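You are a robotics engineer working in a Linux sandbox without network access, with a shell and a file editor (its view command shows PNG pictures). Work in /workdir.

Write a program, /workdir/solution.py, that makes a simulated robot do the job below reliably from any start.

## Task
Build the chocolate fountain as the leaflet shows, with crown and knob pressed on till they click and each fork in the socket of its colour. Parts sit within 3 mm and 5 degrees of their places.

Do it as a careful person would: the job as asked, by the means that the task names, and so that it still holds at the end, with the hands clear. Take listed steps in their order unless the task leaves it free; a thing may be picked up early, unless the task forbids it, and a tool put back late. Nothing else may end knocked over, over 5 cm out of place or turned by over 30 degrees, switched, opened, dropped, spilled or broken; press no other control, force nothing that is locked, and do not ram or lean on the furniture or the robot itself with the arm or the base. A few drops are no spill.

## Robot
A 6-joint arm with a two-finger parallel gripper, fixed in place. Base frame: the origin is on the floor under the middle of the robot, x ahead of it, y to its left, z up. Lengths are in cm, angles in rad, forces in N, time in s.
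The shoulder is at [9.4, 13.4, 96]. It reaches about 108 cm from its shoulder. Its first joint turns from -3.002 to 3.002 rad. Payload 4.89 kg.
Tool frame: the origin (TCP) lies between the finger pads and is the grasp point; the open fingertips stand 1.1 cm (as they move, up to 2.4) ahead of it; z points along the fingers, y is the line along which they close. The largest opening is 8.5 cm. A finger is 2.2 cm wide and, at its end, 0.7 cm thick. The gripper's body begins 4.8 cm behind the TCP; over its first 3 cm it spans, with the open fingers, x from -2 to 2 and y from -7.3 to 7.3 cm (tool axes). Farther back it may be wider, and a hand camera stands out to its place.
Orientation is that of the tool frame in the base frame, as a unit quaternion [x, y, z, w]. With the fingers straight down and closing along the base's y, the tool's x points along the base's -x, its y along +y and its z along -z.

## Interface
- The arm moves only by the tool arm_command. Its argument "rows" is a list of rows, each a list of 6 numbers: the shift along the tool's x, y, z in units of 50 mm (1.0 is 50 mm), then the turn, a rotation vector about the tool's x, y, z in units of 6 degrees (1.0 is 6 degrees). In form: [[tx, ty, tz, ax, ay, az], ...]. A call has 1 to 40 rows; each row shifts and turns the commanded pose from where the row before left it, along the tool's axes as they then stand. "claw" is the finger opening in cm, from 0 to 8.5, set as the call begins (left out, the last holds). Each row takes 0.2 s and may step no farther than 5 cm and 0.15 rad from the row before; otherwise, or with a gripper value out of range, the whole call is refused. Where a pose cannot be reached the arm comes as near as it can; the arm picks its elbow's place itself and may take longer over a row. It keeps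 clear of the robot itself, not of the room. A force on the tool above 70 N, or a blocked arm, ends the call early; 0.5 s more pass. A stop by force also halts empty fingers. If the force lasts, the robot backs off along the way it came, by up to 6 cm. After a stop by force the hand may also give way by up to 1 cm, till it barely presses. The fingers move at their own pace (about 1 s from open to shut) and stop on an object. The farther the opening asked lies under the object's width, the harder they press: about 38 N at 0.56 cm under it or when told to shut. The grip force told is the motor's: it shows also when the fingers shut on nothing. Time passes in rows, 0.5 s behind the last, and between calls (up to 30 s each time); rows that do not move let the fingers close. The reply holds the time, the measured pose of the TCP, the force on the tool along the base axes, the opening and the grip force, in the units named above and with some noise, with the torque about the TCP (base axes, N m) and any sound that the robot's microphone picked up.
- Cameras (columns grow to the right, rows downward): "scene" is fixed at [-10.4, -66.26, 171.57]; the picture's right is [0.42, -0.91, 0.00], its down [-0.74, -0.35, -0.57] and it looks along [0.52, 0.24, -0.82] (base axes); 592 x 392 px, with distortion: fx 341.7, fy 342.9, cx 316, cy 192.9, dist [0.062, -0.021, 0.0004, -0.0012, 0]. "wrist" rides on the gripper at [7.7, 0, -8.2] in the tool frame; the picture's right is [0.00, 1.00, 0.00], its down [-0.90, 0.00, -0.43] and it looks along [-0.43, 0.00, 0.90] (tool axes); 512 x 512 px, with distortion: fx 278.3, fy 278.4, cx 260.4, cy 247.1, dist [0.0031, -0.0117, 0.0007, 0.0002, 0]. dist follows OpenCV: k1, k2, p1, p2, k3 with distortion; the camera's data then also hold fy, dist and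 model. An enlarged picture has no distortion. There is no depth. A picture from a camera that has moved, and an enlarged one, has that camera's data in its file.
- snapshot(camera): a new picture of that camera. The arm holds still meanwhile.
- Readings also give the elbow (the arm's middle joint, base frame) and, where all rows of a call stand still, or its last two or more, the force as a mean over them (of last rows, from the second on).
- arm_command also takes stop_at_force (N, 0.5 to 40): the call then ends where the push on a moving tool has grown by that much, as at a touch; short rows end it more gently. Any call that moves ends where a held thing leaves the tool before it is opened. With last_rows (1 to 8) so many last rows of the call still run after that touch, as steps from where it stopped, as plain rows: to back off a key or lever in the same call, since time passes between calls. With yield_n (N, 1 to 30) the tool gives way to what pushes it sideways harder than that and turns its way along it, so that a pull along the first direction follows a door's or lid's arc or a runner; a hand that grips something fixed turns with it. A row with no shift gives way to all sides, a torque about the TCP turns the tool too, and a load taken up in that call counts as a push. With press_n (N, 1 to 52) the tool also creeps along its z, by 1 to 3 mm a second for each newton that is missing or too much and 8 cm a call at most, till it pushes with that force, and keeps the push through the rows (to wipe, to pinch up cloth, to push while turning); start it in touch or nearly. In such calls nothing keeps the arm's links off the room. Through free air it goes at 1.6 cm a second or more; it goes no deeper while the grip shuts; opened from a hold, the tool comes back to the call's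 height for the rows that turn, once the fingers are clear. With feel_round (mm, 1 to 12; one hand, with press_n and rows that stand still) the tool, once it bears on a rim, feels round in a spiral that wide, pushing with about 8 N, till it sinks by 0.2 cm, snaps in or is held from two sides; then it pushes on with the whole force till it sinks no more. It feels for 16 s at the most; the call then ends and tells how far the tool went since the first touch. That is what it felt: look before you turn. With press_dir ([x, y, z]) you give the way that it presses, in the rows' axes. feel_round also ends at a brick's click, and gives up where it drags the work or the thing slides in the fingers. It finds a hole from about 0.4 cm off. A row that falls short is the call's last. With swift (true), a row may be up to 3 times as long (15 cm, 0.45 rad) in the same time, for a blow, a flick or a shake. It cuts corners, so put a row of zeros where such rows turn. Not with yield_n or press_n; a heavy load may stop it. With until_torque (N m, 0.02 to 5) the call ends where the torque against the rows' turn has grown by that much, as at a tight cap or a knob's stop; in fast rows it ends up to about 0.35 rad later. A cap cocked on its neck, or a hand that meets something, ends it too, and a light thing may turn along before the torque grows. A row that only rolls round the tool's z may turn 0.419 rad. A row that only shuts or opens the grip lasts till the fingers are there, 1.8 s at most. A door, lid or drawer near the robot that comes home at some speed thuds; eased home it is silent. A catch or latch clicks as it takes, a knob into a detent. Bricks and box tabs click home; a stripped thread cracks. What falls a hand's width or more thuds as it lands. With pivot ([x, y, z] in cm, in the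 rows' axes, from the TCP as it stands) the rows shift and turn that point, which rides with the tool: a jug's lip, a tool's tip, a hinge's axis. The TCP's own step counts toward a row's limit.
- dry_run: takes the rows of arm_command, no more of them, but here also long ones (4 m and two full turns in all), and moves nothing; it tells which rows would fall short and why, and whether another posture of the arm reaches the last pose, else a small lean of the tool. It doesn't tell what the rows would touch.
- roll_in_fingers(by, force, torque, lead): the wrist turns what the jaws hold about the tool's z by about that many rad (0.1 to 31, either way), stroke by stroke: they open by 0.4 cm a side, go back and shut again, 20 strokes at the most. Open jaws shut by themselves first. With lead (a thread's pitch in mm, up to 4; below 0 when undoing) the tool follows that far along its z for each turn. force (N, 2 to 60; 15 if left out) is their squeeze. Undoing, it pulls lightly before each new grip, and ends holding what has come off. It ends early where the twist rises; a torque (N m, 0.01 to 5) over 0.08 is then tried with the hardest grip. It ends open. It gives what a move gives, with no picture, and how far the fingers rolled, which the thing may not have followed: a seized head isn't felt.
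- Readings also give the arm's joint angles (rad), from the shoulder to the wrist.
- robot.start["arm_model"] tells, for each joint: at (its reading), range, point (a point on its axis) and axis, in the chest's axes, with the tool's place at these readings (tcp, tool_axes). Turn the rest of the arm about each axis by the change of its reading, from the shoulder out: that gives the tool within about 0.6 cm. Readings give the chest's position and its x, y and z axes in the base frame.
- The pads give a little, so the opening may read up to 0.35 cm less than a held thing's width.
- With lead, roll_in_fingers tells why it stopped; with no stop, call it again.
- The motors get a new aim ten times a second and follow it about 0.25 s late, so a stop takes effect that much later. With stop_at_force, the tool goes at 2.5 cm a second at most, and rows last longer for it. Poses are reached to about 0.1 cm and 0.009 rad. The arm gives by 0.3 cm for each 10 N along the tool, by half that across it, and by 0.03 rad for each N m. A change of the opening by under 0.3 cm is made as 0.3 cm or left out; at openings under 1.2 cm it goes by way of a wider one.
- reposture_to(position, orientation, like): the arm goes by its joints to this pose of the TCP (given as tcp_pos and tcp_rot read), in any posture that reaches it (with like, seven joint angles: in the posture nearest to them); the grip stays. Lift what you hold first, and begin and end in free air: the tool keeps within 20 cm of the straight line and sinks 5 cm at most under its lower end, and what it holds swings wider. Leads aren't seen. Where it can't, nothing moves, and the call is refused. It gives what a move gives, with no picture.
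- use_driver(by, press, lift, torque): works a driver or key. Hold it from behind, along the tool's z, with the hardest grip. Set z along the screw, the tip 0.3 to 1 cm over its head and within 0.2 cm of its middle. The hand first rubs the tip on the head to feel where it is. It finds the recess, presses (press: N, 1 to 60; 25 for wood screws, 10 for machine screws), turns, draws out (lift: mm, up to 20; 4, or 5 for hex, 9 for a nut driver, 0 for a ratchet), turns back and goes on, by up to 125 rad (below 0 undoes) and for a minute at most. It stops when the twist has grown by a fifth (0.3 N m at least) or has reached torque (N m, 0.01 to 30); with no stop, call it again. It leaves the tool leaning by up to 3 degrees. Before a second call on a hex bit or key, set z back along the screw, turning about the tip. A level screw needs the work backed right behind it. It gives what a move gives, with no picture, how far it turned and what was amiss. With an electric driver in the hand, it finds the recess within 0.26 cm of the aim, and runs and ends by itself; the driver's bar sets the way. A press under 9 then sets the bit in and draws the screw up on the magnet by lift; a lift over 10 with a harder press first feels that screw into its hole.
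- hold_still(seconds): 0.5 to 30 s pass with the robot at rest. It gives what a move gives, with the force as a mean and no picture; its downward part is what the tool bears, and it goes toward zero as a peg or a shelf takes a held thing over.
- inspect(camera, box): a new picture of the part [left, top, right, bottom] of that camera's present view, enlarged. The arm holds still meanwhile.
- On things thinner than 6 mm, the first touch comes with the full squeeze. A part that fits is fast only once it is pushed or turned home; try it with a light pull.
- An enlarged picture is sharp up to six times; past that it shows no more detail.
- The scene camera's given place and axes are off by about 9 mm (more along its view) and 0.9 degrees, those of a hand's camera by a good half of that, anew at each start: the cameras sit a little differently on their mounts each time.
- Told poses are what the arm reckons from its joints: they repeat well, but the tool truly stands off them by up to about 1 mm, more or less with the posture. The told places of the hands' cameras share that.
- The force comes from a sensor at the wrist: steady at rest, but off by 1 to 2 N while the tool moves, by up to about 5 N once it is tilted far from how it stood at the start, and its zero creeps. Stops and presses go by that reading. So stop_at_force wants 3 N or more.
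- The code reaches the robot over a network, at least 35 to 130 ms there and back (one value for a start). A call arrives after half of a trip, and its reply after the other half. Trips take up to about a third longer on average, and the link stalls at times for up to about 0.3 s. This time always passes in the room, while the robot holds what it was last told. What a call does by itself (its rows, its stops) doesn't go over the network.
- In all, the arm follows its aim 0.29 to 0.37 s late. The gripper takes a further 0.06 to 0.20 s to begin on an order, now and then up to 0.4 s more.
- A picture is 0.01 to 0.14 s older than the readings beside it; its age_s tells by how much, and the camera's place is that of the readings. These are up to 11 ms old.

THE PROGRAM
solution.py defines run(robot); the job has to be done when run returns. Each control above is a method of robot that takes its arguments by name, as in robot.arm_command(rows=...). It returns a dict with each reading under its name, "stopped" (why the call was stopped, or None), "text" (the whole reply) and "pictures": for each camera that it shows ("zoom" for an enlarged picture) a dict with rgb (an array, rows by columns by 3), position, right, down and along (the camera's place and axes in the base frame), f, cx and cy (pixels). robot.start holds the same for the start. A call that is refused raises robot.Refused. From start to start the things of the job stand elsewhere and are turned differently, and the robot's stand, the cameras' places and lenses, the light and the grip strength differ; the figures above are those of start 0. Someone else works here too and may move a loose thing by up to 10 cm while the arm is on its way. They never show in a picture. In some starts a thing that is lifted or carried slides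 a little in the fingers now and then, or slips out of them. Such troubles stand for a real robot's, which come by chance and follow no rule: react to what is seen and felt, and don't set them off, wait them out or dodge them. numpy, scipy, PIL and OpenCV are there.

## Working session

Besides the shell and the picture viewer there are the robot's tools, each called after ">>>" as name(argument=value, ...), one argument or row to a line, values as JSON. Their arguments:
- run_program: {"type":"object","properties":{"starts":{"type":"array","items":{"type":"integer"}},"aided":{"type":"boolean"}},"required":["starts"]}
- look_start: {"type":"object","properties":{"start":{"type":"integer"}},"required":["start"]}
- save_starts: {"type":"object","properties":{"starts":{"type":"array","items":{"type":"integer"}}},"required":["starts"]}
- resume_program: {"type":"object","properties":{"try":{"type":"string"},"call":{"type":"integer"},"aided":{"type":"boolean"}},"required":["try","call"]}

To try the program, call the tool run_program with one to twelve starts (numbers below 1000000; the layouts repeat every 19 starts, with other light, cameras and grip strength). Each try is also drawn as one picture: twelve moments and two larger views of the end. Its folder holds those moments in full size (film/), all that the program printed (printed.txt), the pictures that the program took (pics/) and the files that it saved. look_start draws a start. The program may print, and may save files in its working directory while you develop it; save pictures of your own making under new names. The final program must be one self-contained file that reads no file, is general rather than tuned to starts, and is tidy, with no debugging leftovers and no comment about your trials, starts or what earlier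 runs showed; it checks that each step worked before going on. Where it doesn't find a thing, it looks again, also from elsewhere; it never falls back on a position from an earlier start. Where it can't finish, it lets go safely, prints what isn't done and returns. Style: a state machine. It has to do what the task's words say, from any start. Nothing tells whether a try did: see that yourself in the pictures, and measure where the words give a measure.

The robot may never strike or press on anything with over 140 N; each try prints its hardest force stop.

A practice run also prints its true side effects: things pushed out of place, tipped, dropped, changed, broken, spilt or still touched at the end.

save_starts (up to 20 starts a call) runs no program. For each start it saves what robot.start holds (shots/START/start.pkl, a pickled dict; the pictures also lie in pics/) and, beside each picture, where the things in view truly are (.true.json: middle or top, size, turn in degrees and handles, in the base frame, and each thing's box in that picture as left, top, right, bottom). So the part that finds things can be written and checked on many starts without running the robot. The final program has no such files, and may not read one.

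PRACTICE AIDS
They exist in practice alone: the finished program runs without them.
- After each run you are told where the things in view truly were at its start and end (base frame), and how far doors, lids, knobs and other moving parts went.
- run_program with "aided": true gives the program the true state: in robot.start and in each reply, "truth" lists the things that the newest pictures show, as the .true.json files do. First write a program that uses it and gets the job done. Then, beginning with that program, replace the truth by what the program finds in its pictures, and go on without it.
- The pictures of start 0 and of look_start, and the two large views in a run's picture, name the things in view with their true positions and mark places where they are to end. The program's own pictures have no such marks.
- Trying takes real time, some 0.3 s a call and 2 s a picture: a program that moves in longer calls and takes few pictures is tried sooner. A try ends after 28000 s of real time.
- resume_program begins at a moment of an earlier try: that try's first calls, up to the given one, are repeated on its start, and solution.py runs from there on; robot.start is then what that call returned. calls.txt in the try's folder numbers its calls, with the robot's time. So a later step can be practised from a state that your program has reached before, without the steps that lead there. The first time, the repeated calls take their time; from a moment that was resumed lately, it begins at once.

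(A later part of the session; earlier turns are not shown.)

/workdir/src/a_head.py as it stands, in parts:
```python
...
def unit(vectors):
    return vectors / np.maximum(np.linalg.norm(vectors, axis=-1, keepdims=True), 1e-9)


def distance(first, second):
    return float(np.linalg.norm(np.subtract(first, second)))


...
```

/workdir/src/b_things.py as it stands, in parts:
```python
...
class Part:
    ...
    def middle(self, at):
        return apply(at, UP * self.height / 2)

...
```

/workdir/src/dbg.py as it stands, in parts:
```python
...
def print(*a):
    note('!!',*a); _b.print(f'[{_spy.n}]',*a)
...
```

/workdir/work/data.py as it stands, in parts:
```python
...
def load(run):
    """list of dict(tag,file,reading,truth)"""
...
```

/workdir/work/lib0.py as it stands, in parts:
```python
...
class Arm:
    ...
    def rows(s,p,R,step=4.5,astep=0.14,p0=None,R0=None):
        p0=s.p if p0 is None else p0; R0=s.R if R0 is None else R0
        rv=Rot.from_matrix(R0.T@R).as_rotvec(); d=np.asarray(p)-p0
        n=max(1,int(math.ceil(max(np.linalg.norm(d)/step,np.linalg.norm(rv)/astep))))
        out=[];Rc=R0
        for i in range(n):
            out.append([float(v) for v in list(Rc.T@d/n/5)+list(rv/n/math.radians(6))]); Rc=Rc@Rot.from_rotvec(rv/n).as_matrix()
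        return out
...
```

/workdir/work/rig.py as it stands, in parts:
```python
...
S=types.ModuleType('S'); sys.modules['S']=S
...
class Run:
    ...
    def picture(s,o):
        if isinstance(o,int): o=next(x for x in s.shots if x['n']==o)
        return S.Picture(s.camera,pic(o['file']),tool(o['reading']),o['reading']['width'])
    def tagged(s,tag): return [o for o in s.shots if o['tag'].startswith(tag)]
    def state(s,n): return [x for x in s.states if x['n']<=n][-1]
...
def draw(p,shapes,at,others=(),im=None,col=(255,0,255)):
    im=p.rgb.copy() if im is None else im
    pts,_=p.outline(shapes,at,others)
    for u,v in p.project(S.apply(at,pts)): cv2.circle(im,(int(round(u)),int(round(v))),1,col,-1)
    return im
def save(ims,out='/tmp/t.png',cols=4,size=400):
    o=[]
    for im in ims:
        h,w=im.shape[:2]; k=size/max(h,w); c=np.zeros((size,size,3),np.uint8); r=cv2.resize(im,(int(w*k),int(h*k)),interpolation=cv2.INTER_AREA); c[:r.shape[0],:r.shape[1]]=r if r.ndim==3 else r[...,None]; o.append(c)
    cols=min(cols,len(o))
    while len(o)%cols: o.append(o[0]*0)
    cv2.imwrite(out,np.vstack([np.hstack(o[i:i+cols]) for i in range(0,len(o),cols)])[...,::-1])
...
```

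```bash
cd /workdir; grep "examined knob\|let go at\|!!\|held knob\|plan" runs/033_start156/log.txt | awk '/examined|let go|!!|held/ {print; next} /plan/{ if (p!=$0 && ++k%2) print; }' | cut -c1-100 | head -75
```

```text
[32 44s]    plan True 135.45 tilt 35 roll [0.04, -0.11] spin -70
[44 88s] !! knob, carry: it slipped out of the fingers
[70 130s]    examined knob 0.87 329 [85.98, -48.77, 74.98] 86.3 
[71 130s]    plan False 1.7 tilt 34 roll [0.51, 0.02] spin -60
[87 164s]    let go at slant 90.0
[109 197s]    examined knob 0.88 389 [96.29, -33.89, 75.03] 85.9 
[110 197s]    plan False 0.3 tilt 34 roll [0.01, 0.02] spin -60
[126 233s]    let go at slant 90.0
[148 266s]    examined knob 0.87 387 [96.4, -33.95, 75.04] 86.6 
[149 266s]    plan False 0.33 tilt 34 roll [0.03, 0.03] spin -60
[165 302s]    let go at slant 90.0
[187 334s]    examined knob 0.89 388 [96.34, -34.0, 75.04] 85.9 
[188 334s]    plan False 0.31 tilt 34 roll [0.02, 0.02] spin -60
[205 371s]    let go at slant 90.0
[227 404s]    examined knob 0.87 318 [96.32, -33.9, 74.95] 92.2 
[228 404s]    plan True 27.95 tilt 34 roll [0.03, -1.74] spin 180
[242 436s]    held knob 0.85 74 [41.82, -52.54, 81.06] 0.3 
[251 495s] !! knob, fit: it does not go down onto its seat
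[256 501s]    held knob 0.8 76 [41.8, -52.69, 80.78] 0.2 
[265 560s] !! knob, fit: it does not go down onto its seat
[270 566s]    held knob 0.94 78 [41.89, -52.56, 81.18] 5.6 
[273 568s]    held knob 0.97 78 [41.75, -52.65, 79.57] 0.2 
[282 627s] !! knob, fit: it does not go down onto its seat
[310 676s]    examined knob 0.88 390 [96.73, -33.5, 75.03] 86.3 
[311 676s]    plan False 0.32 tilt 34 roll [0.03, 0.02] spin -60
[327 711s]    let go at slant 90.0
[349 743s]    examined knob 0.87 389 [96.47, -33.96, 75.03] 86.6 
[350 743s]    plan False 0.32 tilt 34 roll [0.02, 0.03] spin -60
[368 780s]    let go at slant 90.0
[390 813s]    examined knob 0.87 389 [96.42, -33.96, 75.06] 86.1 
[391 813s]    plan False 0.32 tilt 34 roll [0.01, 0.03] spin -60
[407 847s]    let go at slant 90.0
[429 880s]    examined knob 0.87 389 [96.43, -33.98, 75.06] 86.1 
[430 880s]    plan False 0.32 tilt 34 roll [0.03, 0.03] spin -60
[446 914s]    let go at slant 90.0
[468 947s]    examined knob 0.86 389 [96.41, -33.95, 75.04] 86.6 
[469 947s]    plan False 0.32 tilt 34 roll [0.02, 0.03] spin -60
[485 982s]    let go at slant 90.0
[507 1015s]    examined knob 0.88 390 [96.45, -33.95, 75.04] 86.2 
[508 1015s]    plan False 0.31 tilt 34 roll [0.02, 0.02] spin -60
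[524 1050s]    let go at slant 90.0
[546 1082s]    examined knob 0.87 391 [96.4, -34.04, 75.03] 86.2 
[547 1082s]    plan False 0.31 tilt 34 roll [0.01, 0.02] spin -60
[563 1117s]    let go at slant 90.0
[585 1150s]    examined knob 0.88 317 [96.32, -33.83, 75.0] 91.9 
[586 1150s]    plan True 28.04 tilt 34 roll [0.02, -1.76] spin 180
[600 1180s]    held knob 0.83 78 [41.8, -52.71, 81.12] 0.5 
[609 1239s] !! knob, fit: it does not go down onto its seat
[614 1245s]    held knob 0.82 71 [41.68, -52.7, 80.84] 0.2 
[623 1304s] !! knob, fit: it does not go down onto its seat
[628 1310s]    held knob 0.89 71 [41.73, -52.76, 80.73] 0.2 
[637 1369s] !! knob, fit: it does not go down onto its seat
[665 1418s]    examined knob 0.88 388 [96.0, -33.24, 75.03] 85.9 
[666 1418s]    plan False 0.31 tilt 34 roll [0.03, 0.03] spin -60
[682 1452s]    let go at slant 90.0
[704 1485s]    examined knob 0.88 390 [96.42, -33.77, 74.98] 86.5 
[705 1485s]    plan False 0.3 tilt 34 roll [0.02, 0.02] spin -60
[722 1520s]    let go at slant 90.0
[744 1552s]    examined knob 0.87 389 [96.41, -33.91, 75.09] 86.4 
[745 1552s]    plan False 0.35 tilt 34 roll [0.04, 0.02] spin -60
[761 1587s]    let go at slant 90.0
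[783 1619s]    examined knob 0.86 389 [96.53, -33.94, 75.06] 86.5 
[784 1619s]    plan False 0.33 tilt 34 roll [0.02, 0.03] spin -60
[800 1653s]    let go at slant 90.0
[822 1686s]    examined knob 0.86 389 [96.44, -33.93, 75.04] 86.0 
[823 1686s]    plan False 0.32 tilt 34 roll [0.03, 0.03] spin -60
[839 1722s]    let go at slant 90.0
[861 1754s]    examined knob 0.87 388 [96.39, -33.83, 75.03] 86.3 
[862 1754s]    plan False 0.31 tilt 34 roll [0.01, 0.03] spin -60
[878 1788s]    let go at slant 90.0
[900 1820s]    examined knob 0.85 389 [96.38, -33.8, 75.05] 86.4 
[901 1820s]    plan False 0.32 tilt 34 roll [0.02, 0.03] spin -60
[918 1856s]    let go at slant 90.0
[940 1888s]    examined knob 0.87 391 [96.49, -33.96, 75.06] 86.2 
[941 1888s]    plan False 0.31 tilt 34 roll [0.01, 0.02] spin -60
```

```bash
cd /workdir && cat > /tmp/a.py <<'E'
import sys,time; sys.path.insert(0,'work')
from rig import *
np.set_printoptions(precision=2,suppress=True,linewidth=200)
R=Run('033_start156'); part=S.KNOB; ims=[]
ex=R.tagged('examine knob')
for k in (1,4):
    sh=ex[4*k:4*k+4]; at=R.state(sh[-1]['n'])['loose']['knob']; ps=[R.picture(o) for o in sh]
    ims+=[draw(p,part.shapes,at) for p in ps]
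    print(part.middle(at),at[:3,2],[ (S.unit(p.eye-part.middle(at))@at[:3,2]).round(2) for p in ps])
R=Run('033_start157'); sh=R.tagged('search large')[:3]+R.tagged('examine large')[:1]
ims+=[R.picture(o).rgb for o in sh]
save(ims,cols=4,size=330)
E
python /tmp/a.py; awk '/CARRY LARGE/{f=1} f' runs/033_start157/log.txt | grep -v "fallen.* 0.0 0" | grep "large\|stop" | cut -c1-130 | head -22
```

```text
[ 96.29 -33.89  75.03] [ 0.87 -0.49  0.07] [np.float64(-0.31), np.float64(-0.49), np.float64(-0.42), np.float64(0.08)]
[ 96.32 -33.9   74.95] [-0.86  0.5  -0.04] [np.float64(0.31), np.float64(0.5), np.float64(0.44), np.float64(-0.08)]
[229 428s]     stop stopped in row 16: the held thing left the tool; the command [44.98, -40.74, 99.56] [0.9, 0.1, 0.8] 1.87 
[229 428s] !! large tier, carry: it slipped out of the fingers
[242 443s]    search large tier 0.4 62 [41.27, -42.74, 75.25] 0.0 
[242 443s]    search fallen large tier 0.21 348 [48.91, -49.79, 76.73] 12.8 
[242 443s]    search fallen large tier 0.22 273 [26.96, -26.04, 76.12] 162.1 
[242 443s]    search fallen large tier 0.16 262 [51.31, -45.71, 76.59] 14.5 
[242 443s]    search fallen large tier 0.25 250 [50.7, -45.45, 77.39] 164.4 
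[242 443s]    search fallen large tier 0.34 608 [51.16, -45.57, 81.25] 1.0 
[242 443s]    search fallen large tier 0.32 400 [47.95, -38.74, 81.21] 167.9 
[242 443s]    seated large tier 0.18 562 [45.21, -40.47, 83.87] 0.8 
[242 443s]    stuck large tier 0.3 632 [45.0, -40.4, 89.67] 1.2 
[254 473s]    examined large tier 0.09 120 [42.0, -42.52, 75.25] 0.0 
[254 473s] !! large tier, examine: it is not where it was seen
[275 503s]    search large tier 0.52 66 [47.51, -39.51, 75.25] 0.0 
[275 503s]    search fallen large tier 0.3 495 [43.59, -2.29, 76.02] 12.9 
[275 503s]    search fallen large tier 0.18 173 [63.23, 12.1, 76.43] 174.4 
[275 503s]    search fallen large tier 0.25 397 [51.77, -46.44, 77.46] 1.7 
[275 503s]    search fallen large tier 0.35 346 [51.13, -45.76, 79.06] 166.6 
[275 503s]    search fallen large tier 0.31 684 [44.34, -35.78, 81.1] 15.4 
[275 503s]    search fallen large tier 0.35 357 [47.25, -43.44, 79.63] 164.8 
[287 536s]    examined large tier 0.08 108 [48.24, -39.9, 75.25] 0.0 
[287 536s] !! large tier, examine: it is not where it was seen
```

View /tmp/t.png

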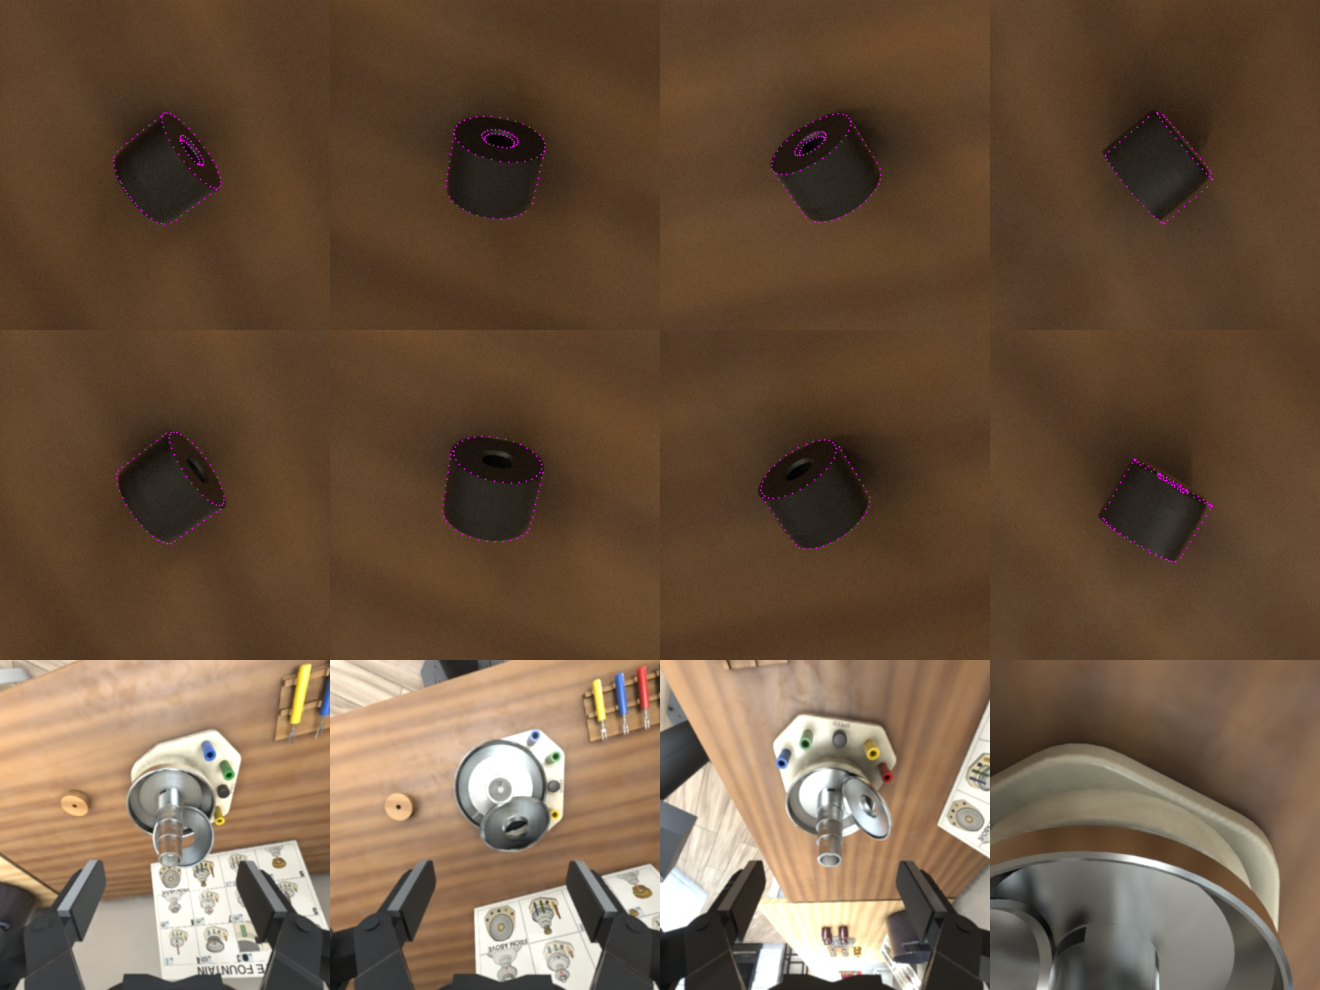

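```bash
cd /workdir
cat > /tmp/a.py <<'E'
import sys,time; sys.path.insert(0,'work')
from rig import *
n=0;rows=[]
for d in sorted(glob.glob('runs/0[123]*')):
    if not os.path.exists(d+'/states.pkl'): continue
    st=pickle.load(open(d+'/states.pkl','rb')); L=pickle.load(open(d+'/log.pkl','rb')); n+=1
    for l in L:
        if 'left the tool' in (l.get('stopped') or '') and not l['tag'].startswith(('set_down','press')):
            s=[x for x in st if x['n']<l['n']][-1]; p=np.array(l['tcp_pos'])
            rows.append((round(S.distance(p[:2],s['base'][:2,3])),round(p[2]),l['tag'],d[5:]))
rows.sort(); print(n,len(rows)); print([r for r in rows if r[0]<16]); print([r[0] for r in rows])
E
python /tmp/a.py
```

```text
134 70
[(0, 92, 'fit medium tier', '033_start155'), (0, 100, 'carry large tier', '033_start157'), (0, 106, 'carry column', '025_start72'), (8, 99, 'carry crown', '030_start141')]
[0, 0, 0, 8, 16, 18, 19, 20, 20, 20, 20, 21, 21, 21, 21, 22, 23, 23, 23, 23, 23, 24, 24, 24, 24, 24, 24, 26, 26, 26, 26, 27, 27, 27, 28, 28, 28, 28, 29, 30, 31, 32, 32, 33, 33, 33, 35, 36, 36, 37, 39, 39, 43, 43, 43, 44, 44, 46, 46, 48, 49, 51, 52, 52, 54, 55, 57, 59, 60, 64]
```

```bash
cd /workdir && wc -l src/*.py && cat build.sh && cat src/f_plan.py
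```

```text
  114 src/a_head.py
  114 src/b_shapes.py
  157 src/b_things.py
  258 src/c_arm.py
  223 src/d_vision.py
   79 src/dbg.py
  290 src/e_search.py
  246 src/f_plan.py
  444 src/g_job.py
 1925 total
#!/bin/sh
# ./build.sh [dbg [drop list]]
cd /workdir; cat src/a_head.py src/b_shapes.py src/b_things.py src/c_arm.py src/d_vision.py src/e_search.py src/f_plan.py src/g_job.py > solution.py
[ "$1" = dbg ] && sed "s/#DROP#/$2/" src/dbg.py >> solution.py
python3 -c "import ast;ast.parse(open('/workdir/solution.py').read())"; wc -l solution.py


# ---------------------------------------------------------------- what is where, and how to take it

class Scene:
    """What is known of the table. Loose parts have poses in the robot's frame, fitted ones in the base's."""

    def __init__(self):
        self.base = self.table = self.half_table = self.leaflet = self.auger_stand = self.fork_rest = None
        self.sockets, self.loose, self.fitted = {}, {}, {}
        self.mistaken = {}  # for a part, the spot that its next search leaves out

    def survey_furniture(self, pictures):
        view = TopView(pictures, *WORKPLACE)
        self.table, self.half_table = find_table(view, self.base)
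        self.leaflet = find_leaflet(view, bearing(self.table[:3, 0]))

    def seat(self, part):
        spot = PIN if part is KNOB else self.sockets.get(part, (0, 0))
        return self.base @ pose((*spot, part.seat))

    def places(self, without=None):
        places = {**self.loose, **{part: self.base @ at for part, at in self.fitted.items()}}
        return {part: at for part, at in places.items() if part is not without}

    def bodies(self, without=None):
        """Everything that may hide a part from the camera."""
        return [(BASE, self.base), *((part.shapes, at) for part, at in self.places(without).items())]

    def room(self, without=None):
        """Besides the things on it, the table has walls behind it and to its left, and a neighbour to its right."""
        drums = base_drums(self.base) + [drum for part, at in self.places(without).items() for drum in part.drums(at)]
        if self.auger_stand is not None:
            drums.append((*self.auger_stand[:2], AUGER_STAND.radius, TABLE + 2.4))
        depth, length = self.half_table
        beyond = [((depth + 101, 0, 0), (100, 300, 200)), ((0, length + 101, 0), (300, 100, 200)),
                  ((0, -length - 105, 0), (depth, 100, 18))]
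        slabs = [(self.leaflet, LEAFLET_SIZE / 2), *((self.table @ pose(at), size) for at, size in beyond)]
        if self.fork_rest is not None and without not in FORKS:
            slabs.append((self.fork_rest, FORK_REST_SIZE / 2))
        return Room(drums, slabs)

    def top_view(self, pictures, middle, reach):
        corners = [LEAFLET_SIZE / 2 * (x, y, z) for x in (-1, 1) for y in (-1, 1) for z in (-1, 1)]
        return TopView(pictures, middle, reach, apply(self.leaflet, corners))

    def vacant(self, spots, part):
        """Which of the spots are on the table, where no other part is known to be."""
        taken = [(*self.base[:2, 3], 1.5), *((*self.seat(other)[:2, 3], 1.5) for other in self.fitted)]
        taken += [drum[:3] for other, at in self.loose.items() if other is not part for drum in other.drums(at)]
        if self.auger_stand is not None and part is not AUGER:
            taken.append((*self.auger_stand[:2], AUGER_STAND.radius))
        if part in FORKS:
            taken.clear()
        if part in self.mistaken:
            taken.append((*self.mistaken[part][:2], 3.0))
        vacant = (np.abs(apply(inverse(self.table), spots)[..., :2]) < self.half_table + [5, 0]).all(-1)
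        for x, y, radius in taken:
            vacant &= np.hypot(spots[..., 0] - x, spots[..., 1] - y) > radius
        return vacant

    def surface(self, spots):
        """The height over the table at which a fallen part would come to rest."""
        from_hub, from_middle = (np.linalg.norm((spots - apply(self.base, centre))[..., :2], axis=-1)
                                 for centre in ((0, 0, 0), BASE_MIDDLE))
        return np.select([from_hub < 7.0, from_middle < 11.0], [HOUSING_TOP, PLATE_TOP], 0.0)

    def find(self, view, part, enough):
        """Searches the view for a loose part. If it is not seen as laid out with enough support, it may have fallen."""
        others = self.bodies(part)
        match = search(view, part, ways_laid_out(part), self.vacant(view.spots, part), others, fallen=False)
        if match.support < enough:
            base_view, fallen = self.top_view(view.pictures, apply(self.base, BASE_MIDDLE), 20), []
            for area, height in ((view, 0.0), (base_view, PLATE_TOP), (base_view, HOUSING_TOP)):
                allowed = self.vacant(area.spots, part) & (self.surface(area.spots) == height)
                fallen += [search(area, part, rests, allowed, others, fallen=True)
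                           for rests in ways_fallen(part, height)]
            best = best_of(fallen)
            match = best if best.support > match.support + 0.05 else match
        self.mistaken.pop(part, None)
        return match

    def free_spot(self, part):
        """A roomy spot on the table near the part, in easy reach."""
        grid = np.meshgrid(*(span(half - 14, 3.0) for half in self.half_table), [0.0])
        spots = apply(self.table, np.stack(grid, -1).reshape(-1, 3))
        gaps = self.room(part).gaps_beside(spots)
        detour = np.linalg.norm(spots - self.loose[part][:3, 3], axis=1)
        stretch = np.abs(np.linalg.norm(spots - SHOULDER, axis=1) - 78)
        return spots[np.argmax(np.minimum(gaps, 16) - 0.1 * detour - 0.2 * stretch)]

    def put(self, part, at):
        self.loose[part] = at
        if part is AUGER and slant(at) < 0.1:
            self.auger_stand = at[:3, 3]
        if self.fork_rest is None and all(other in self.loose for other in FORKS):
            middle = np.mean([other.middle(self.loose[other]) for other in FORKS], 0)
            self.fork_rest = upright((*middle[:2], TABLE + FORK_REST_SIZE[2] / 2), bearing(self.loose[FORKS[0]][:3, 2]))


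def survey_poses(round_number):
    """An inner and an outer arc of poses high over the table; each round has its own."""
    shift = (0, 0.2, -0.2)[round_number % 3]
    inner = [(angle, 55, -0.17) for angle in (-0.26, -0.79, -1.31)]
    outer = [(angle, 79, 0.17) for angle in (-1.26, -0.79, -0.31)]
    return [pose(SHOULDER + radius * level(angle + shift / 2) + UP * 19, attitude(angle - 2 * shift, tilt))
            for angle, radius, tilt in inner + outer]


def viewpoints(room, target, away, count):
    """Tool poses whose camera sees the target from that far away: from above, then from far apart sides."""
    eye, sight = np.array([7.7, 0, -8.2]), np.array([-math.sin(0.26), 0, math.cos(0.26)])
    for tilts in ((-0.26, 0.0, 0.3), (0.0, 0.3, 0.45, 0.6, 0.8)):
        rotations = [attitude(heading, tilt) for tilt in tilts for heading in HEADINGS[::2]]
        tools = np.array([pose(target - rotation @ (eye + away * sight), rotation) for rotation in rotations])
        costs = room.crowding(tools, OPEN)
        tools, costs = tools[costs < 6], costs[costs < 6]
        if len(tools) > 5:
            break
    if not len(tools):
        return []
    sights = tools[:, :3, :3] @ sight
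    chosen = [np.argmin(sights[:, 2] + 0.01 * costs)]
    for _ in range(count - 1):
        apart = np.linalg.norm(sights[:, None] - sights[chosen], axis=2).min(1)
        chosen.append(np.argmax(apart - 0.03 * costs))
    tools = tools[sorted(set(chosen))]
    return list(tools[np.argsort(solve_arm(tools)[1][:, 5])])


def standing_grasps(part, at, tilt):
    """Tool poses all round a standing part. A tilted pad grips with its lower corner."""
    contact = np.array([0.85 * min(1.0, tilt / 0.35), -part.grip_radius, tip_reach(part.width)])
    rotations = [attitude(heading, tilt) for heading in HEADINGS]
    frame = pose(at[:3, 3], towards(at[:3, 2]))
    return [frame @ pose(UP * part.grip - rotation @ contact, rotation) for rotation in rotations]


def lying_grasps(part, at, height, tilt, sense=1):
    """Tool poses across a lying part, the fingers tilted towards its foot (or, with sense -1, its top):
    upright or leaning to a side, with the camera before or behind them."""
    middle, way = apply(at, UP * height), level(bearing(-sense * at[:3, 2]))
    depth = min(1.0, middle[2] - TABLE - 0.2)
    back, ahead = min(depth * math.tan(tilt), 1.0), min(depth / math.tan(tilt), 2.2 / math.cos(tilt))
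    over_foot = height - 0.3 - 2 * PAD_HALF_WIDTH * math.cos(tilt)
    rotation = attitude(bearing(way), tilt)
    corner = -UP * depth + way * min((back - ahead) / 2, over_foot)
    tool = pose(corner - rotation @ [PAD_HALF_WIDTH, 0, tip_reach(part.width_at(height))], rotation)
    return [spun(pose(middle, turn(way * lean)) @ tool, roll) for lean in (0, -0.25, 0.25) for roll in (0, math.pi)]


def distrust(grasps, failures):
    """A cost for each grasp that is like one that has failed."""
    costs = np.zeros(len(grasps))
    for k, grasp in enumerate(grasps):
        for failed in failures:
            apart = distance(apply(grasp, UP * 2), apply(failed, UP * 2))
            costs[k] += 60 * math.exp(-apart ** 2 - (np.linalg.norm(turn_between(grasp, failed)) / 0.8) ** 2)
    return costs


def seat_turns(room, part, seat, held):
    """The seat turned all round, with the cost of fitting a part that is held like this, cheapest first.
    A part that isn't round should face as in the leaflet."""
    seats = [spun(seat, yaw) for yaw in HEADINGS]
    costs = room.crowding([shifted(at, UP * part.let_go) @ inverse(held) for at in seats],
                          opening_for(part.width), part.entry - part.let_go + 3)
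    costs += 40 * (np.cos(part.symmetry * HEADINGS) < 0.999)
    return [(costs[k], seats[k]) for k in np.argsort(costs) if np.isfinite(costs[k])]


@dataclass
class Plan:
    cost: float
    held: np.ndarray  # the part's pose in the tool frame
    end: np.ndarray   # the pose in which it is to be let go
    lead_in: float    # how far over the grasp the fingertips are clear of the part
    width: float      # between the fingers
    fits: bool        # whether that pose is its seat


def fitting_plans(room, part, at, seat, failures):
    """The ways to take a part that also let the hand fit it."""
    if lies(at) and part.holds:
        choices = [(lying_grasps(part, at, height, tilt), part.width_at(height),
                    60 * abs(tilt - 0.6) + np.repeat([0, 25, 25], 2) + 30 * (height != part.holds[0]))
                   for height in part.holds for tilt in np.arange(0.05, 1.2, 0.11)]
        lead_in, picks = part.radius + 1.9, slice(3)
    else:
        choices = [(standing_grasps(part, at, tilt), part.width, 170 * tilt) for tilt in (0, 0.26, 0.44, 0.61, 0.79)]
        lead_in, picks = part.height - part.grip + 0.8, slice(0, 18, 3)
    for grasps, width, awkwardness in choices:
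        costs = room.crowding(grasps, opening_for(width), lead_in + 1) + awkwardness + distrust(grasps, failures)
        for k in np.argsort(costs)[picks]:
            if np.isfinite(costs[k]):
                held = inverse(grasps[k]) @ at
                for cost, turned in seat_turns(room, part, seat, held)[:6:2]:
                    yield Plan(costs[k] + cost, held, turned, lead_in, width, fits=True)


def set_down_plan(room, part, held, rotations, spot, cost, lead_in, width):
    """The plan that sets a part down on the spot in the handiest of these rotations."""
    ends = [part.set_down(spot, rotation) for rotation in rotations]
    costs = room.crowding(ends @ inverse(held), opening_for(width), 6)
    return Plan(cost + costs.min(), held, ends[costs.argmin()], lead_in, width, fits=False)


def moving_plans(room, part, at, spot, failures):
    """The ways to take a part that lies awkwardly and to lay it down on that spot."""
    lead_in, rotations = part.radius + 1.9, [down[:3, :3] for down in lying(part, part.sides[0])]
    for height in part.holds:
        width = part.width_at(height)
        grasps = [grasp for sense in (1, -1) for tilt in (0.05, 0.3, 0.6, 0.9)
                  for grasp in lying_grasps(part, at, height, tilt, sense)]
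        costs = room.crowding(grasps, opening_for(width), lead_in + 1) + distrust(grasps, failures)
        for k in np.argsort(costs)[:6]:
            yield set_down_plan(room, part, inverse(grasps[k]) @ at, rotations, spot, costs[k], lead_in, width)


def righting_plans(room, part, at, spot, failures):
    """The ways to take a part that is upside down and to tip it past its edge, just over that spot."""
    width, lead_in, spot = 2 * part.radius, part.height + 0.8, spot + UP * 1.5 * (part is not KNOB)
    if width > OPEN - 0.8:
        return
    corner = np.array([-PAD_HALF_WIDTH, 0, tip_reach(width)])
    rotations = [attitude(heading, -0.9) for heading in HEADINGS]
    grasps = [pose(apply(at, UP * (part.height - 0.3)) - rotation @ corner, rotation) for rotation in rotations]
    costs = room.crowding(grasps, opening_for(width), lead_in + 1) + distrust(grasps, failures)
    for k in np.argsort(costs)[:9:3]:
        held = inverse(grasps[k]) @ at
        for tilt in np.arange(0.56, 1.4, 0.07):
            rotations = [attitude(heading, tilt) @ held[:3, :3] for heading in HEADINGS]
            yield set_down_plan(room, part, held, rotations, spot, costs[k] + 100 * (1.4 - tilt), lead_in, width)


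def plans_for(scene, part, failures):
    """The ways to handle a loose part, best first."""
    room, at = scene.room(part), scene.loose[part]
    if upside_down(at):
        kinds = [righting_plans(room, part, at, scene.free_spot(part), failures)]
    else:
        kinds = [fitting_plans(room, part, at, scene.seat(part), failures)]
        if lies(at) and part.sides:
            kinds.append(moving_plans(room, part, at, scene.free_spot(part), failures))
    for plans in kinds:
        yield from sorted((plan for plan in plans if np.isfinite(plan.cost)), key=lambda plan: plan.cost)[:20]
```

```bash
cd /workdir && cat src/g_job.py
```

```text
# ---------------------------------------------------------------- the job

class State(Enum):
    SURVEY = auto()     # picture the whole table
    CALIBRATE = auto()  # find the base, and correct the camera's mount on it
    MAP = auto()        # find the loose parts
    CHOOSE = auto()     # pick the leaflet's next step
    APPROACH = auto()   # look at the part from close by
    GRASP = auto()
    SET_DOWN = auto()   # put a fallen part into a pose from which it can be fitted
    CARRY = auto()
    ALIGN = auto()      # measure the part in the fingers, and the base under it
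    FIT = auto()
    PRESS = auto()
    VERIFY = auto()
    RECOVER = auto()    # get clear after a trouble
    SEARCH = auto()     # look round for a part that isn't where it should be
    EXAMINE = auto()    # see how a part has come to rest
    PUT_BACK = auto()
    INSPECT = auto()    # look over the finished fountain
    PARK = auto()
    DONE = auto()


class Job:
    MOST_TROUBLES = 12  # for each part
    MOST_PRESSES = 3    # without a click
    MOST_SURVEYS = 3    # in a row that miss what is needed
    HINTED = 0.4        # the least support of a match that is worth a closer look when a part is lost
    GLIMPSED = 0.48     # the same when it has not been touched
    SEEN = 0.55         # the least support of a match that is believed

    def __init__(self, robot):
        self.robot, self.arm, self.scene = robot, Arm(robot), Scene()
        self.camera = Camera(robot, self.arm)
        self.pictures, self.vain_surveys = [], 0
        self.part = self.plan = None
        self.held = None  # the part's pose in the tool frame while the fingers have it
        self.failed_grasps, self.clicked, self.askew = [], set(), []
        self.troubles, self.presses, self.refits = Counter(), Counter(), 0

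    def run(self):
        state = State.SURVEY
        while state is not State.DONE:
            try:
                state = getattr(self, state.name.lower())()
            except (Trouble, self.robot.Refused) as trouble:
                print(f"{self.part.name if self.part else 'table'}, {state.name.lower()}: {trouble}")
                self.troubles[self.part] += 1
                beyond_help = state is State.PARK or self.troubles[self.part] > self.MOST_TROUBLES + 3
                state = State.DONE if beyond_help else State.RECOVER
        missing = [part.name for part in LEAFLET_ORDER if part not in self.scene.fitted or part in self.askew
                   or part.press_width and part not in self.clicked]
        print(f"Not done: {', '.join(missing)}." if missing else "The fountain is built.")

    # ------------------------------------------------------------ helpers

    def carried_balls(self, opening, held):
        balls = hand_balls(opening)
        return balls if held is None else np.vstack([balls, carry_balls(held[None], self.part.balls)[0]])

    def room(self):
        if self.scene.base is None:
            return Room([(*WORKPLACE[0], WORKPLACE[1], TABLE + 27)], [])
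        return self.scene.room(None if self.held is None else self.part)

    def route_to(self, goal):
        return self.room().route(self.arm.aim, goal, self.carried_balls(self.arm.width, self.held))

    def go(self, goal):
        self.arm.travel(self.route_to(goal))

    def look_round(self, tools, take):
        """A picture from each of the poses that the arm can get to."""
        if self.arm.opening < OPEN - 0.1:
            self.arm.set_fingers(OPEN)
        pictures = []
        for tool in tools:
            path = self.route_to(tool)
            if path is not None and self.arm.reaches(path):
                self.arm.travel(path)
                pictures.append(take())
        if not pictures:
            raise Trouble("there is no place to look from")
        return pictures

    def look_at_part(self, reach):
        """The loose part's pose, measured from where the hand is."""
        part, believed = self.part, self.scene.loose[self.part]
        picture = self.camera.close(part.hull(believed), reach + 0.5)
        match = fit_resting([picture], part, believed, reach, self.scene.bodies(part))
        if match.support < self.SEEN:
            raise Trouble("it is not where it was seen")
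        return face_window(picture, match.at) if part is COLUMN else match.at

    def grasp_pose(self):
        return self.scene.loose[self.part] @ inverse(self.plan.held)

    def over(self, seat, held, margin):
        """The tool's pose that holds the part that far over where it begins to slide on."""
        return shifted(seat, UP * (self.part.entry + margin)) @ inverse(held)

    def carrying(self, end, held, opening):
        """The tool's goal over that end, and its load. Both leave room for a tall part to slide in the fingers."""
        slid = held @ self.part.slide
        load = np.vstack([self.carried_balls(opening, at) for at in (held, slid)])
        return self.over(end, slid, 3), np.unique(load, axis=0)

    def make_plan(self):
        """Chooses the cheapest grasp with which the robot can run the whole way to the part's end."""
        room, at = self.scene.room(self.part), self.scene.loose[self.part]
        for plan in plans_for(self.scene, self.part, self.failed_grasps):
            grasp, (goal, load) = at @ inverse(plan.held), self.carrying(plan.end, plan.held, plan.width)
            there = self.route_to(shifted(grasp, UP * plan.lead_in))
            onwards = room.route(room.clear_above(grasp, load, 3), goal, load)
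            if there and onwards and self.arm.reaches([*there, grasp, *onwards, plan.end @ inverse(plan.held)]):
                self.plan = plan
                return
        raise Trouble("there is no way to take it")

    def grips(self):
        return self.held is not None and self.arm.width > max(self.plan.width - 0.8, 0.12)

    def check_grip(self):
        if not self.grips():
            raise Trouble("the fingers have lost it")

    def lift_clear(self, least=3.0):
        above = self.room().clear_above(self.arm.aim, self.carried_balls(self.arm.width, self.held), least)
        self.arm.travel(straight(self.arm.aim, above, 1.2))

    def lower(self, goal):
        """Feels the held part down to the tool's goal, circling where it meets a rim; returns whether it got there."""
        arm, overshoot = self.arm, 0.0 if self.part.let_go else 0.3
        near_enough = goal[2, 3] + np.clip(self.part.entry / 4, 0.32, 0.7)
        for _ in range(3):
            below = pose((*arm.aim[:2, 3], goal[2, 3] - overshoot), goal[:3, :3])
            if not arm.feel(below, 5, 0.25) or arm.tool[2, 3] < near_enough:
                return True
            self.check_grip()
            arm.feel_round()
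            if arm.tool[2, 3] < near_enough:
                return True
        return False

    def release(self):
        self.held = None
        self.arm.set_fingers(opening_for(self.arm.width))
        self.arm.rise(self.part.height - self.part.grip + 2)

    def fit_seated(self, pictures, part):
        return fit_seated(pictures, part, self.scene.seat(part), self.scene.bodies(part))

    def is_seated(self, part, match):
        off = distance(part.middle(match.at), part.middle(self.scene.seat(part)))
        return match.support >= self.SEEN and off < 0.5 and slant(match.at) < 0.08

    def needs_pressing(self):
        return self.part.press_width and self.part not in self.clicked and self.presses[self.part] < self.MOST_PRESSES

    def note_fitted(self):
        self.scene.loose.pop(self.part, None)
        self.scene.fitted[self.part] = inverse(self.scene.base) @ self.scene.seat(self.part)
        return State.CHOOSE

    # ------------------------------------------------------------ states

    def survey(self):
        if self.vain_surveys >= self.MOST_SURVEYS:
            print(f"The {self.part.name if self.part else 'base'} is nowhere to be seen.")
            return State.PARK
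        self.lift_clear()
        self.pictures = self.look_round(survey_poses(self.vain_surveys), self.camera.wide)
        self.vain_surveys += 1
        return State.MAP if self.scene.sockets else State.CALIBRATE

    def calibrate(self):
        scene = self.scene
        sightings = [(picture, spot_base(picture)) for picture in self.pictures]
        sightings = [(picture, match) for picture, match in sightings if match.support > 0.62 and match.points > 500]
        if not sightings:
            return State.SURVEY
        best = max((match for _, match in sightings), key=lambda match: match.support * match.points).at
        scene.base = upright((*best[:2, 3], TABLE), bearing(best[:3, 0]))
        scene.survey_furniture(self.pictures)
        rim = apply(scene.base, circle(11, 0, 12) + BASE_MIDDLE)
        pictures = self.look_round(viewpoints(scene.room(), rim.mean(0), 34, 4), lambda: self.camera.close(rim, 2))
        close = [(picture, sight_base(picture, scene.base, 2.4)) for picture in pictures]
        close = [(picture, match) for picture, match in close if match.support > 0.65]
        if len(close) < 2:
            return State.SURVEY
        scene.base = calibrate(self.camera, sightings + close, scene.base)
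        scene.sockets = match_sockets([picture for picture, _ in close], scene.base)
        scene.survey_furniture(self.pictures)
        return State.MAP

    def map(self):
        view, self.pictures = self.scene.top_view(self.pictures, *WORKPLACE), []
        for part in SEARCH_ORDER:
            if part not in self.scene.fitted:
                match = self.scene.find(view, part, 0.85 if self.troubles[part] else self.GLIMPSED)
                if match.support >= (self.HINTED if self.troubles[part] or self.vain_surveys > 1 else self.GLIMPSED):
                    self.scene.put(part, match.at)
        return State.CHOOSE

    def choose(self):
        to_do = [part for part in LEAFLET_ORDER if part not in self.scene.fitted]
        if not to_do:
            return State.INSPECT
        self.part = to_do[0]
        unseen = [part for part in to_do if part not in self.scene.loose]
        # A tall part that has not been seen could be knocked over.
        if self.part in unseen or {AUGER, COLUMN} & set(unseen):
            return State.SURVEY
        self.vain_surveys = 0
        laid_out = abs(slant(self.scene.loose[self.part]) - slant(ways_laid_out(self.part)[0])) < 1e-3
        return State.APPROACH if laid_out and not self.troubles[self.part] else State.EXAMINE

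    def approach(self):
        self.make_plan()
        hovers = [shifted(self.grasp_pose(), UP * (self.plan.lead_in + height)) for height in (5, 3, 1)]
        hover = next(tool for tool in hovers if solve_arm([tool])[0][0] > 0)
        self.go(hover)
        self.arm.set_fingers(max(opening_for(self.plan.width), 6.0))
        self.scene.put(self.part, self.look_at_part(1.0))
        return State.GRASP

    def grasp(self):
        arm, part = self.arm, self.part
        self.make_plan()
        width, lead_in = self.plan.width, self.plan.lead_in
        arm.set_fingers(opening_for(width))
        self.go(shifted(self.grasp_pose(), UP * lead_in))
        planned, seen = self.scene.loose[part], self.look_at_part(0.6)
        # The planned spin about its axis is kept: another would swing the hand round the part.
        self.scene.put(part, spun(seen, turn_between(seen, planned)[2]))
        if distance(part.middle(seen), part.middle(planned)) > 0.3:
            raise Trouble("it is moving")
        goal = self.grasp_pose()
        arm.settle(shifted(goal, UP * lead_in))
        self.failed_grasps.append(goal)
        if arm.feel(goal, 5, 0.5) and arm.tool[2, 3] > goal[2, 3] + 0.3:
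            raise Trouble("the fingers meet something on their way down")
        arm.set_fingers(0)
        if not max(width - 0.5, 0.12) < arm.width < width + (0.7 if part is COLUMN else 0.4):
            raise Trouble("the fingers have not closed on it")
        self.failed_grasps.pop()
        self.held, self.refits = inverse(arm.tool) @ self.scene.loose[part], 0
        if not self.plan.fits:
            return State.SET_DOWN
        if not part.grip_radius:
            self.held[1, 3] -= apply(self.held, UP * part.grip)[1]
        return State.CARRY

    def set_down(self):
        arm, goal = self.arm, self.plan.end @ inverse(self.held)
        self.lift_clear()
        self.go(shifted(goal, UP * 2))
        arm.feel(goal, 5, 0.5)
        self.check_grip()
        self.scene.loose[self.part], self.held = self.plan.end, None
        arm.set_fingers(opening_for(arm.width + 1))
        arm.travel(straight(arm.aim, arm.aim @ pose(-UP * 8), 0.6))
        arm.wait(1.5)
        return State.SEARCH

    def carry(self):
        self.lift_clear(5.5)
        goal, load = self.carrying(self.plan.end, self.held, self.arm.width)
        self.arm.travel(self.room().low_route(self.arm.aim, goal, load))
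        return State.ALIGN

    def align(self):
        arm, part = self.arm, self.part
        self.check_grip()
        self.follow_base()
        for _ in range(3):
            expected = arm.tool @ self.held
            picture = self.camera.close(part.hull(expected), 1.0 + 0.15 * part.height)
            match = fit_held(picture, part, expected)
            if match.support < self.SEEN:
                raise Trouble("it can't be made out in the fingers")
            self.held = inverse(arm.tool) @ match.at
            self.choose_turn()
            goal = self.over(self.plan.end, self.held, 0.8)
            if distance(match.at[:3, 3], expected[:3, 3]) < 0.5 and slant(match.at) < 0.03:
                break
            self.go(shifted(goal, UP))
        self.go(shifted(goal, UP * 0.5))
        arm.settle(goal)
        return State.FIT

    def follow_base(self):
        """Checks that the base still stands where it did, and corrects its pose if it has been moved."""
        scene, picture = self.scene, self.camera.wide()
        others = [*scene.bodies(self.part)[1:], (self.part.shapes, self.arm.tool @ self.held)]
        slack, seat = [0.3, 0.3, 0, 0, 0, 0.03], scene.seat(self.part)
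        match = refine([picture], BASE, scene.base, scene.base, slack, others)
        if match.support < 0.45 and match.points > 150:
            ranges = {0: span(10, 0.25), 1: span(10, 0.25), 5: span(0.4, 0.04)}
            match = locate([picture], BASE, scene.base, scene.base, ranges, slack, others)
        change = match.at @ inverse(scene.base)
        if match.support > 0.6 and match.points > 150 and distance((change @ seat)[:3, 3], seat[:3, 3]) > 0.25:
            scene.base, self.plan.end = match.at, change @ self.plan.end

    def choose_turn(self):
        """Keeps the planned turn of the seat if the hand still gets there, else takes the next best."""
        part, room, planned = self.part, self.room(), self.plan.end
        seats = [seat for _, seat in seat_turns(room, part, self.scene.seat(part), self.held)]
        seats.sort(key=lambda seat: not np.allclose(seat, planned, atol=0.01))
        for seat in [*seats[:8], planned]:
            path = self.route_to(self.over(seat, self.held, 1.5))
            if path and self.arm.reaches([*path, seat @ inverse(self.held)]):
                self.plan.end = seat
                return
        raise Trouble("the hand can't get to the seat with it")

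    def fit(self):
        self.arm.sounds.clear()
        self.clicked.discard(self.part)
        goal = shifted(self.plan.end, UP * self.part.let_go) @ inverse(self.held)
        if not self.lower(goal):
            raise Trouble("it does not go down onto its seat")
        self.check_grip()
        self.scene.loose[self.part] = self.plan.end
        self.release()
        return State.PRESS if self.part.press_width else State.VERIFY

    def press(self):
        arm, part = self.arm, self.part
        top = apply(self.scene.seat(part), UP * part.height)
        rotations = [attitude(heading, tilt) for tilt in (0, 0.15) for heading in HEADINGS]
        tools = [pose(top - rotation[:, 2] * tip_reach(part.press_width), rotation) for rotation in rotations]
        leans = np.array([1 + tool[2, 2] for tool in tools])
        rolls = np.abs(solve_arm(tools)[1][:, 5] - solve_arm([arm.aim])[1][0, 5])
        tool = tools[np.argmin(self.scene.room(part).crowding(tools, part.press_width, 3) + 200 * leans + rolls)]
        arm.set_fingers(part.press_width)
        self.go(shifted(tool, UP * 2))
        arm.settle(shifted(tool, UP * 1.2))
        for force in (6, 12, 18, 26, 34):
            if "snap" not in arm.sounds:
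                arm.feel(shifted(tool, -UP * 1.2), force, 0.06)
        self.presses[part] += 1
        if "snap" in arm.sounds:
            self.clicked.add(part)
        arm.travel(straight(arm.aim, shifted(tool, UP * 4), 1.5))
        if self.needs_pressing():
            raise Trouble("it has not clicked")
        arm.set_fingers(opening_for(part.width))
        return State.VERIFY

    def verify(self):
        part, seat = self.part, self.scene.seat(self.part)
        self.arm.wait(1.0)
        if not self.is_seated(part, self.fit_seated([self.camera.close(part.hull(seat), 1.0)], part)):
            raise Trouble("it is not seen on its seat")
        return self.note_fitted()

    def recover(self):
        arm, part, give_up = self.arm, self.part, self.troubles[self.part] >= self.MOST_TROUBLES
        arm.wait(1.5)
        if self.grips():
            self.refits += 1
            spent = give_up or self.refits > 2 or not self.plan.fits
            return State.PUT_BACK if spent else State.CARRY
        if self.held is not None:
            self.scene.loose[part], self.held = upright((*part.middle(arm.tool @ self.held)[:2], TABLE)), None
        if part is None:
            return State.PARK if give_up else State.SURVEY
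        if arm.opening < opening_for(arm.width):
            arm.set_fingers(opening_for(arm.width))
        self.lift_clear()
        return State.PARK if give_up else State.SEARCH if part in self.scene.loose else State.SURVEY

    def search(self):
        part, scene, seat = self.part, self.scene, self.scene.seat(self.part)
        last_seen = part.middle(scene.loose[part])
        pictures = self.look_round(viewpoints(scene.room(), last_seen, 38, 3), self.camera.wide)
        del scene.loose[part]
        match = scene.find(scene.top_view(pictures, last_seen, 24), part, 0.85)
        if distance(last_seen[:2], seat[:2, 3]) < 8:
            seated, stuck = self.fit_seated(pictures, part), fit_stuck(pictures, part, seat, scene.bodies(part))
            match = stuck if stuck.support > match.support else match
            rivalled = match.support > seated.support + 0.05 and match.points > seated.points / 2
            if self.is_seated(part, seated) and not rivalled:
                scene.loose[part] = seated.at
                return State.PRESS if self.needs_pressing() else self.note_fitted()
        if match.support < self.HINTED:
            return State.SURVEY
        scene.put(part, match.at)
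        return State.EXAMINE

    def examine(self):
        part, scene = self.part, self.scene
        found = scene.loose[part]
        tools = viewpoints(scene.room(), part.middle(found), 22 + part.height, 4)
        pictures = self.look_round(tools, lambda: self.camera.close(part.hull(found), 1.5 + 0.1 * part.height))
        match = fit_any_way(pictures, part, found, scene.bodies(part))
        middle = part.middle(match.at)
        possible = scene.vacant(middle, part) or distance(middle[:2], scene.seat(part)[:2, 3]) < 3
        if match.support < self.GLIMPSED or not possible:
            scene.mistaken[part] = part.middle(scene.loose.pop(part))
            raise Trouble("it is not where it was seen")
        scene.put(part, match.at)
        return State.APPROACH

    def put_back(self):
        """Sets the part down where it came from or, with no way there, on whatever is under the hand."""
        arm, goal = self.arm, self.scene.loose[self.part] @ inverse(self.held)
        self.lift_clear()
        path = self.route_to(shifted(goal, UP * 3))
        if path:
            arm.travel(path)
            self.lower(goal)
        else:
            arm.feel(shifted(arm.aim, UP * (TABLE - arm.aim[2, 3])), 5, 0.5)
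        self.scene.loose[self.part] = arm.tool @ self.held
        self.release()
        return State.PARK if self.troubles[self.part] >= self.MOST_TROUBLES else State.SEARCH

    def inspect(self):
        """The auger and the column are out of sight by now."""
        scene = self.scene
        hull = np.vstack([part.hull(at) for part, at in scene.places().items()])
        tools = viewpoints(scene.room(), apply(scene.base, (4, 0, 10)), 36, 3)
        pictures = self.look_round(tools, lambda: self.camera.close(hull, 1))
        matches = {part: self.fit_seated(pictures, part) for part in LEAFLET_ORDER if part not in (AUGER, COLUMN)}
        self.askew = [part for part, match in matches.items() if match.points > 100 and not self.is_seated(part, match)]
        for part in self.askew:
            if part in (KNOB, CROWN, *FORKS):  # the others lie under parts that are fitted
                self.part, scene.loose[part] = part, scene.base @ scene.fitted.pop(part)
                raise Trouble("it has left its seat")
        return State.PARK

    def park(self):
        self.lift_clear()
        self.look_round(survey_poses(0)[1:2], lambda: None)
        return State.DONE


def run(robot):
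    Job(robot).run()
```

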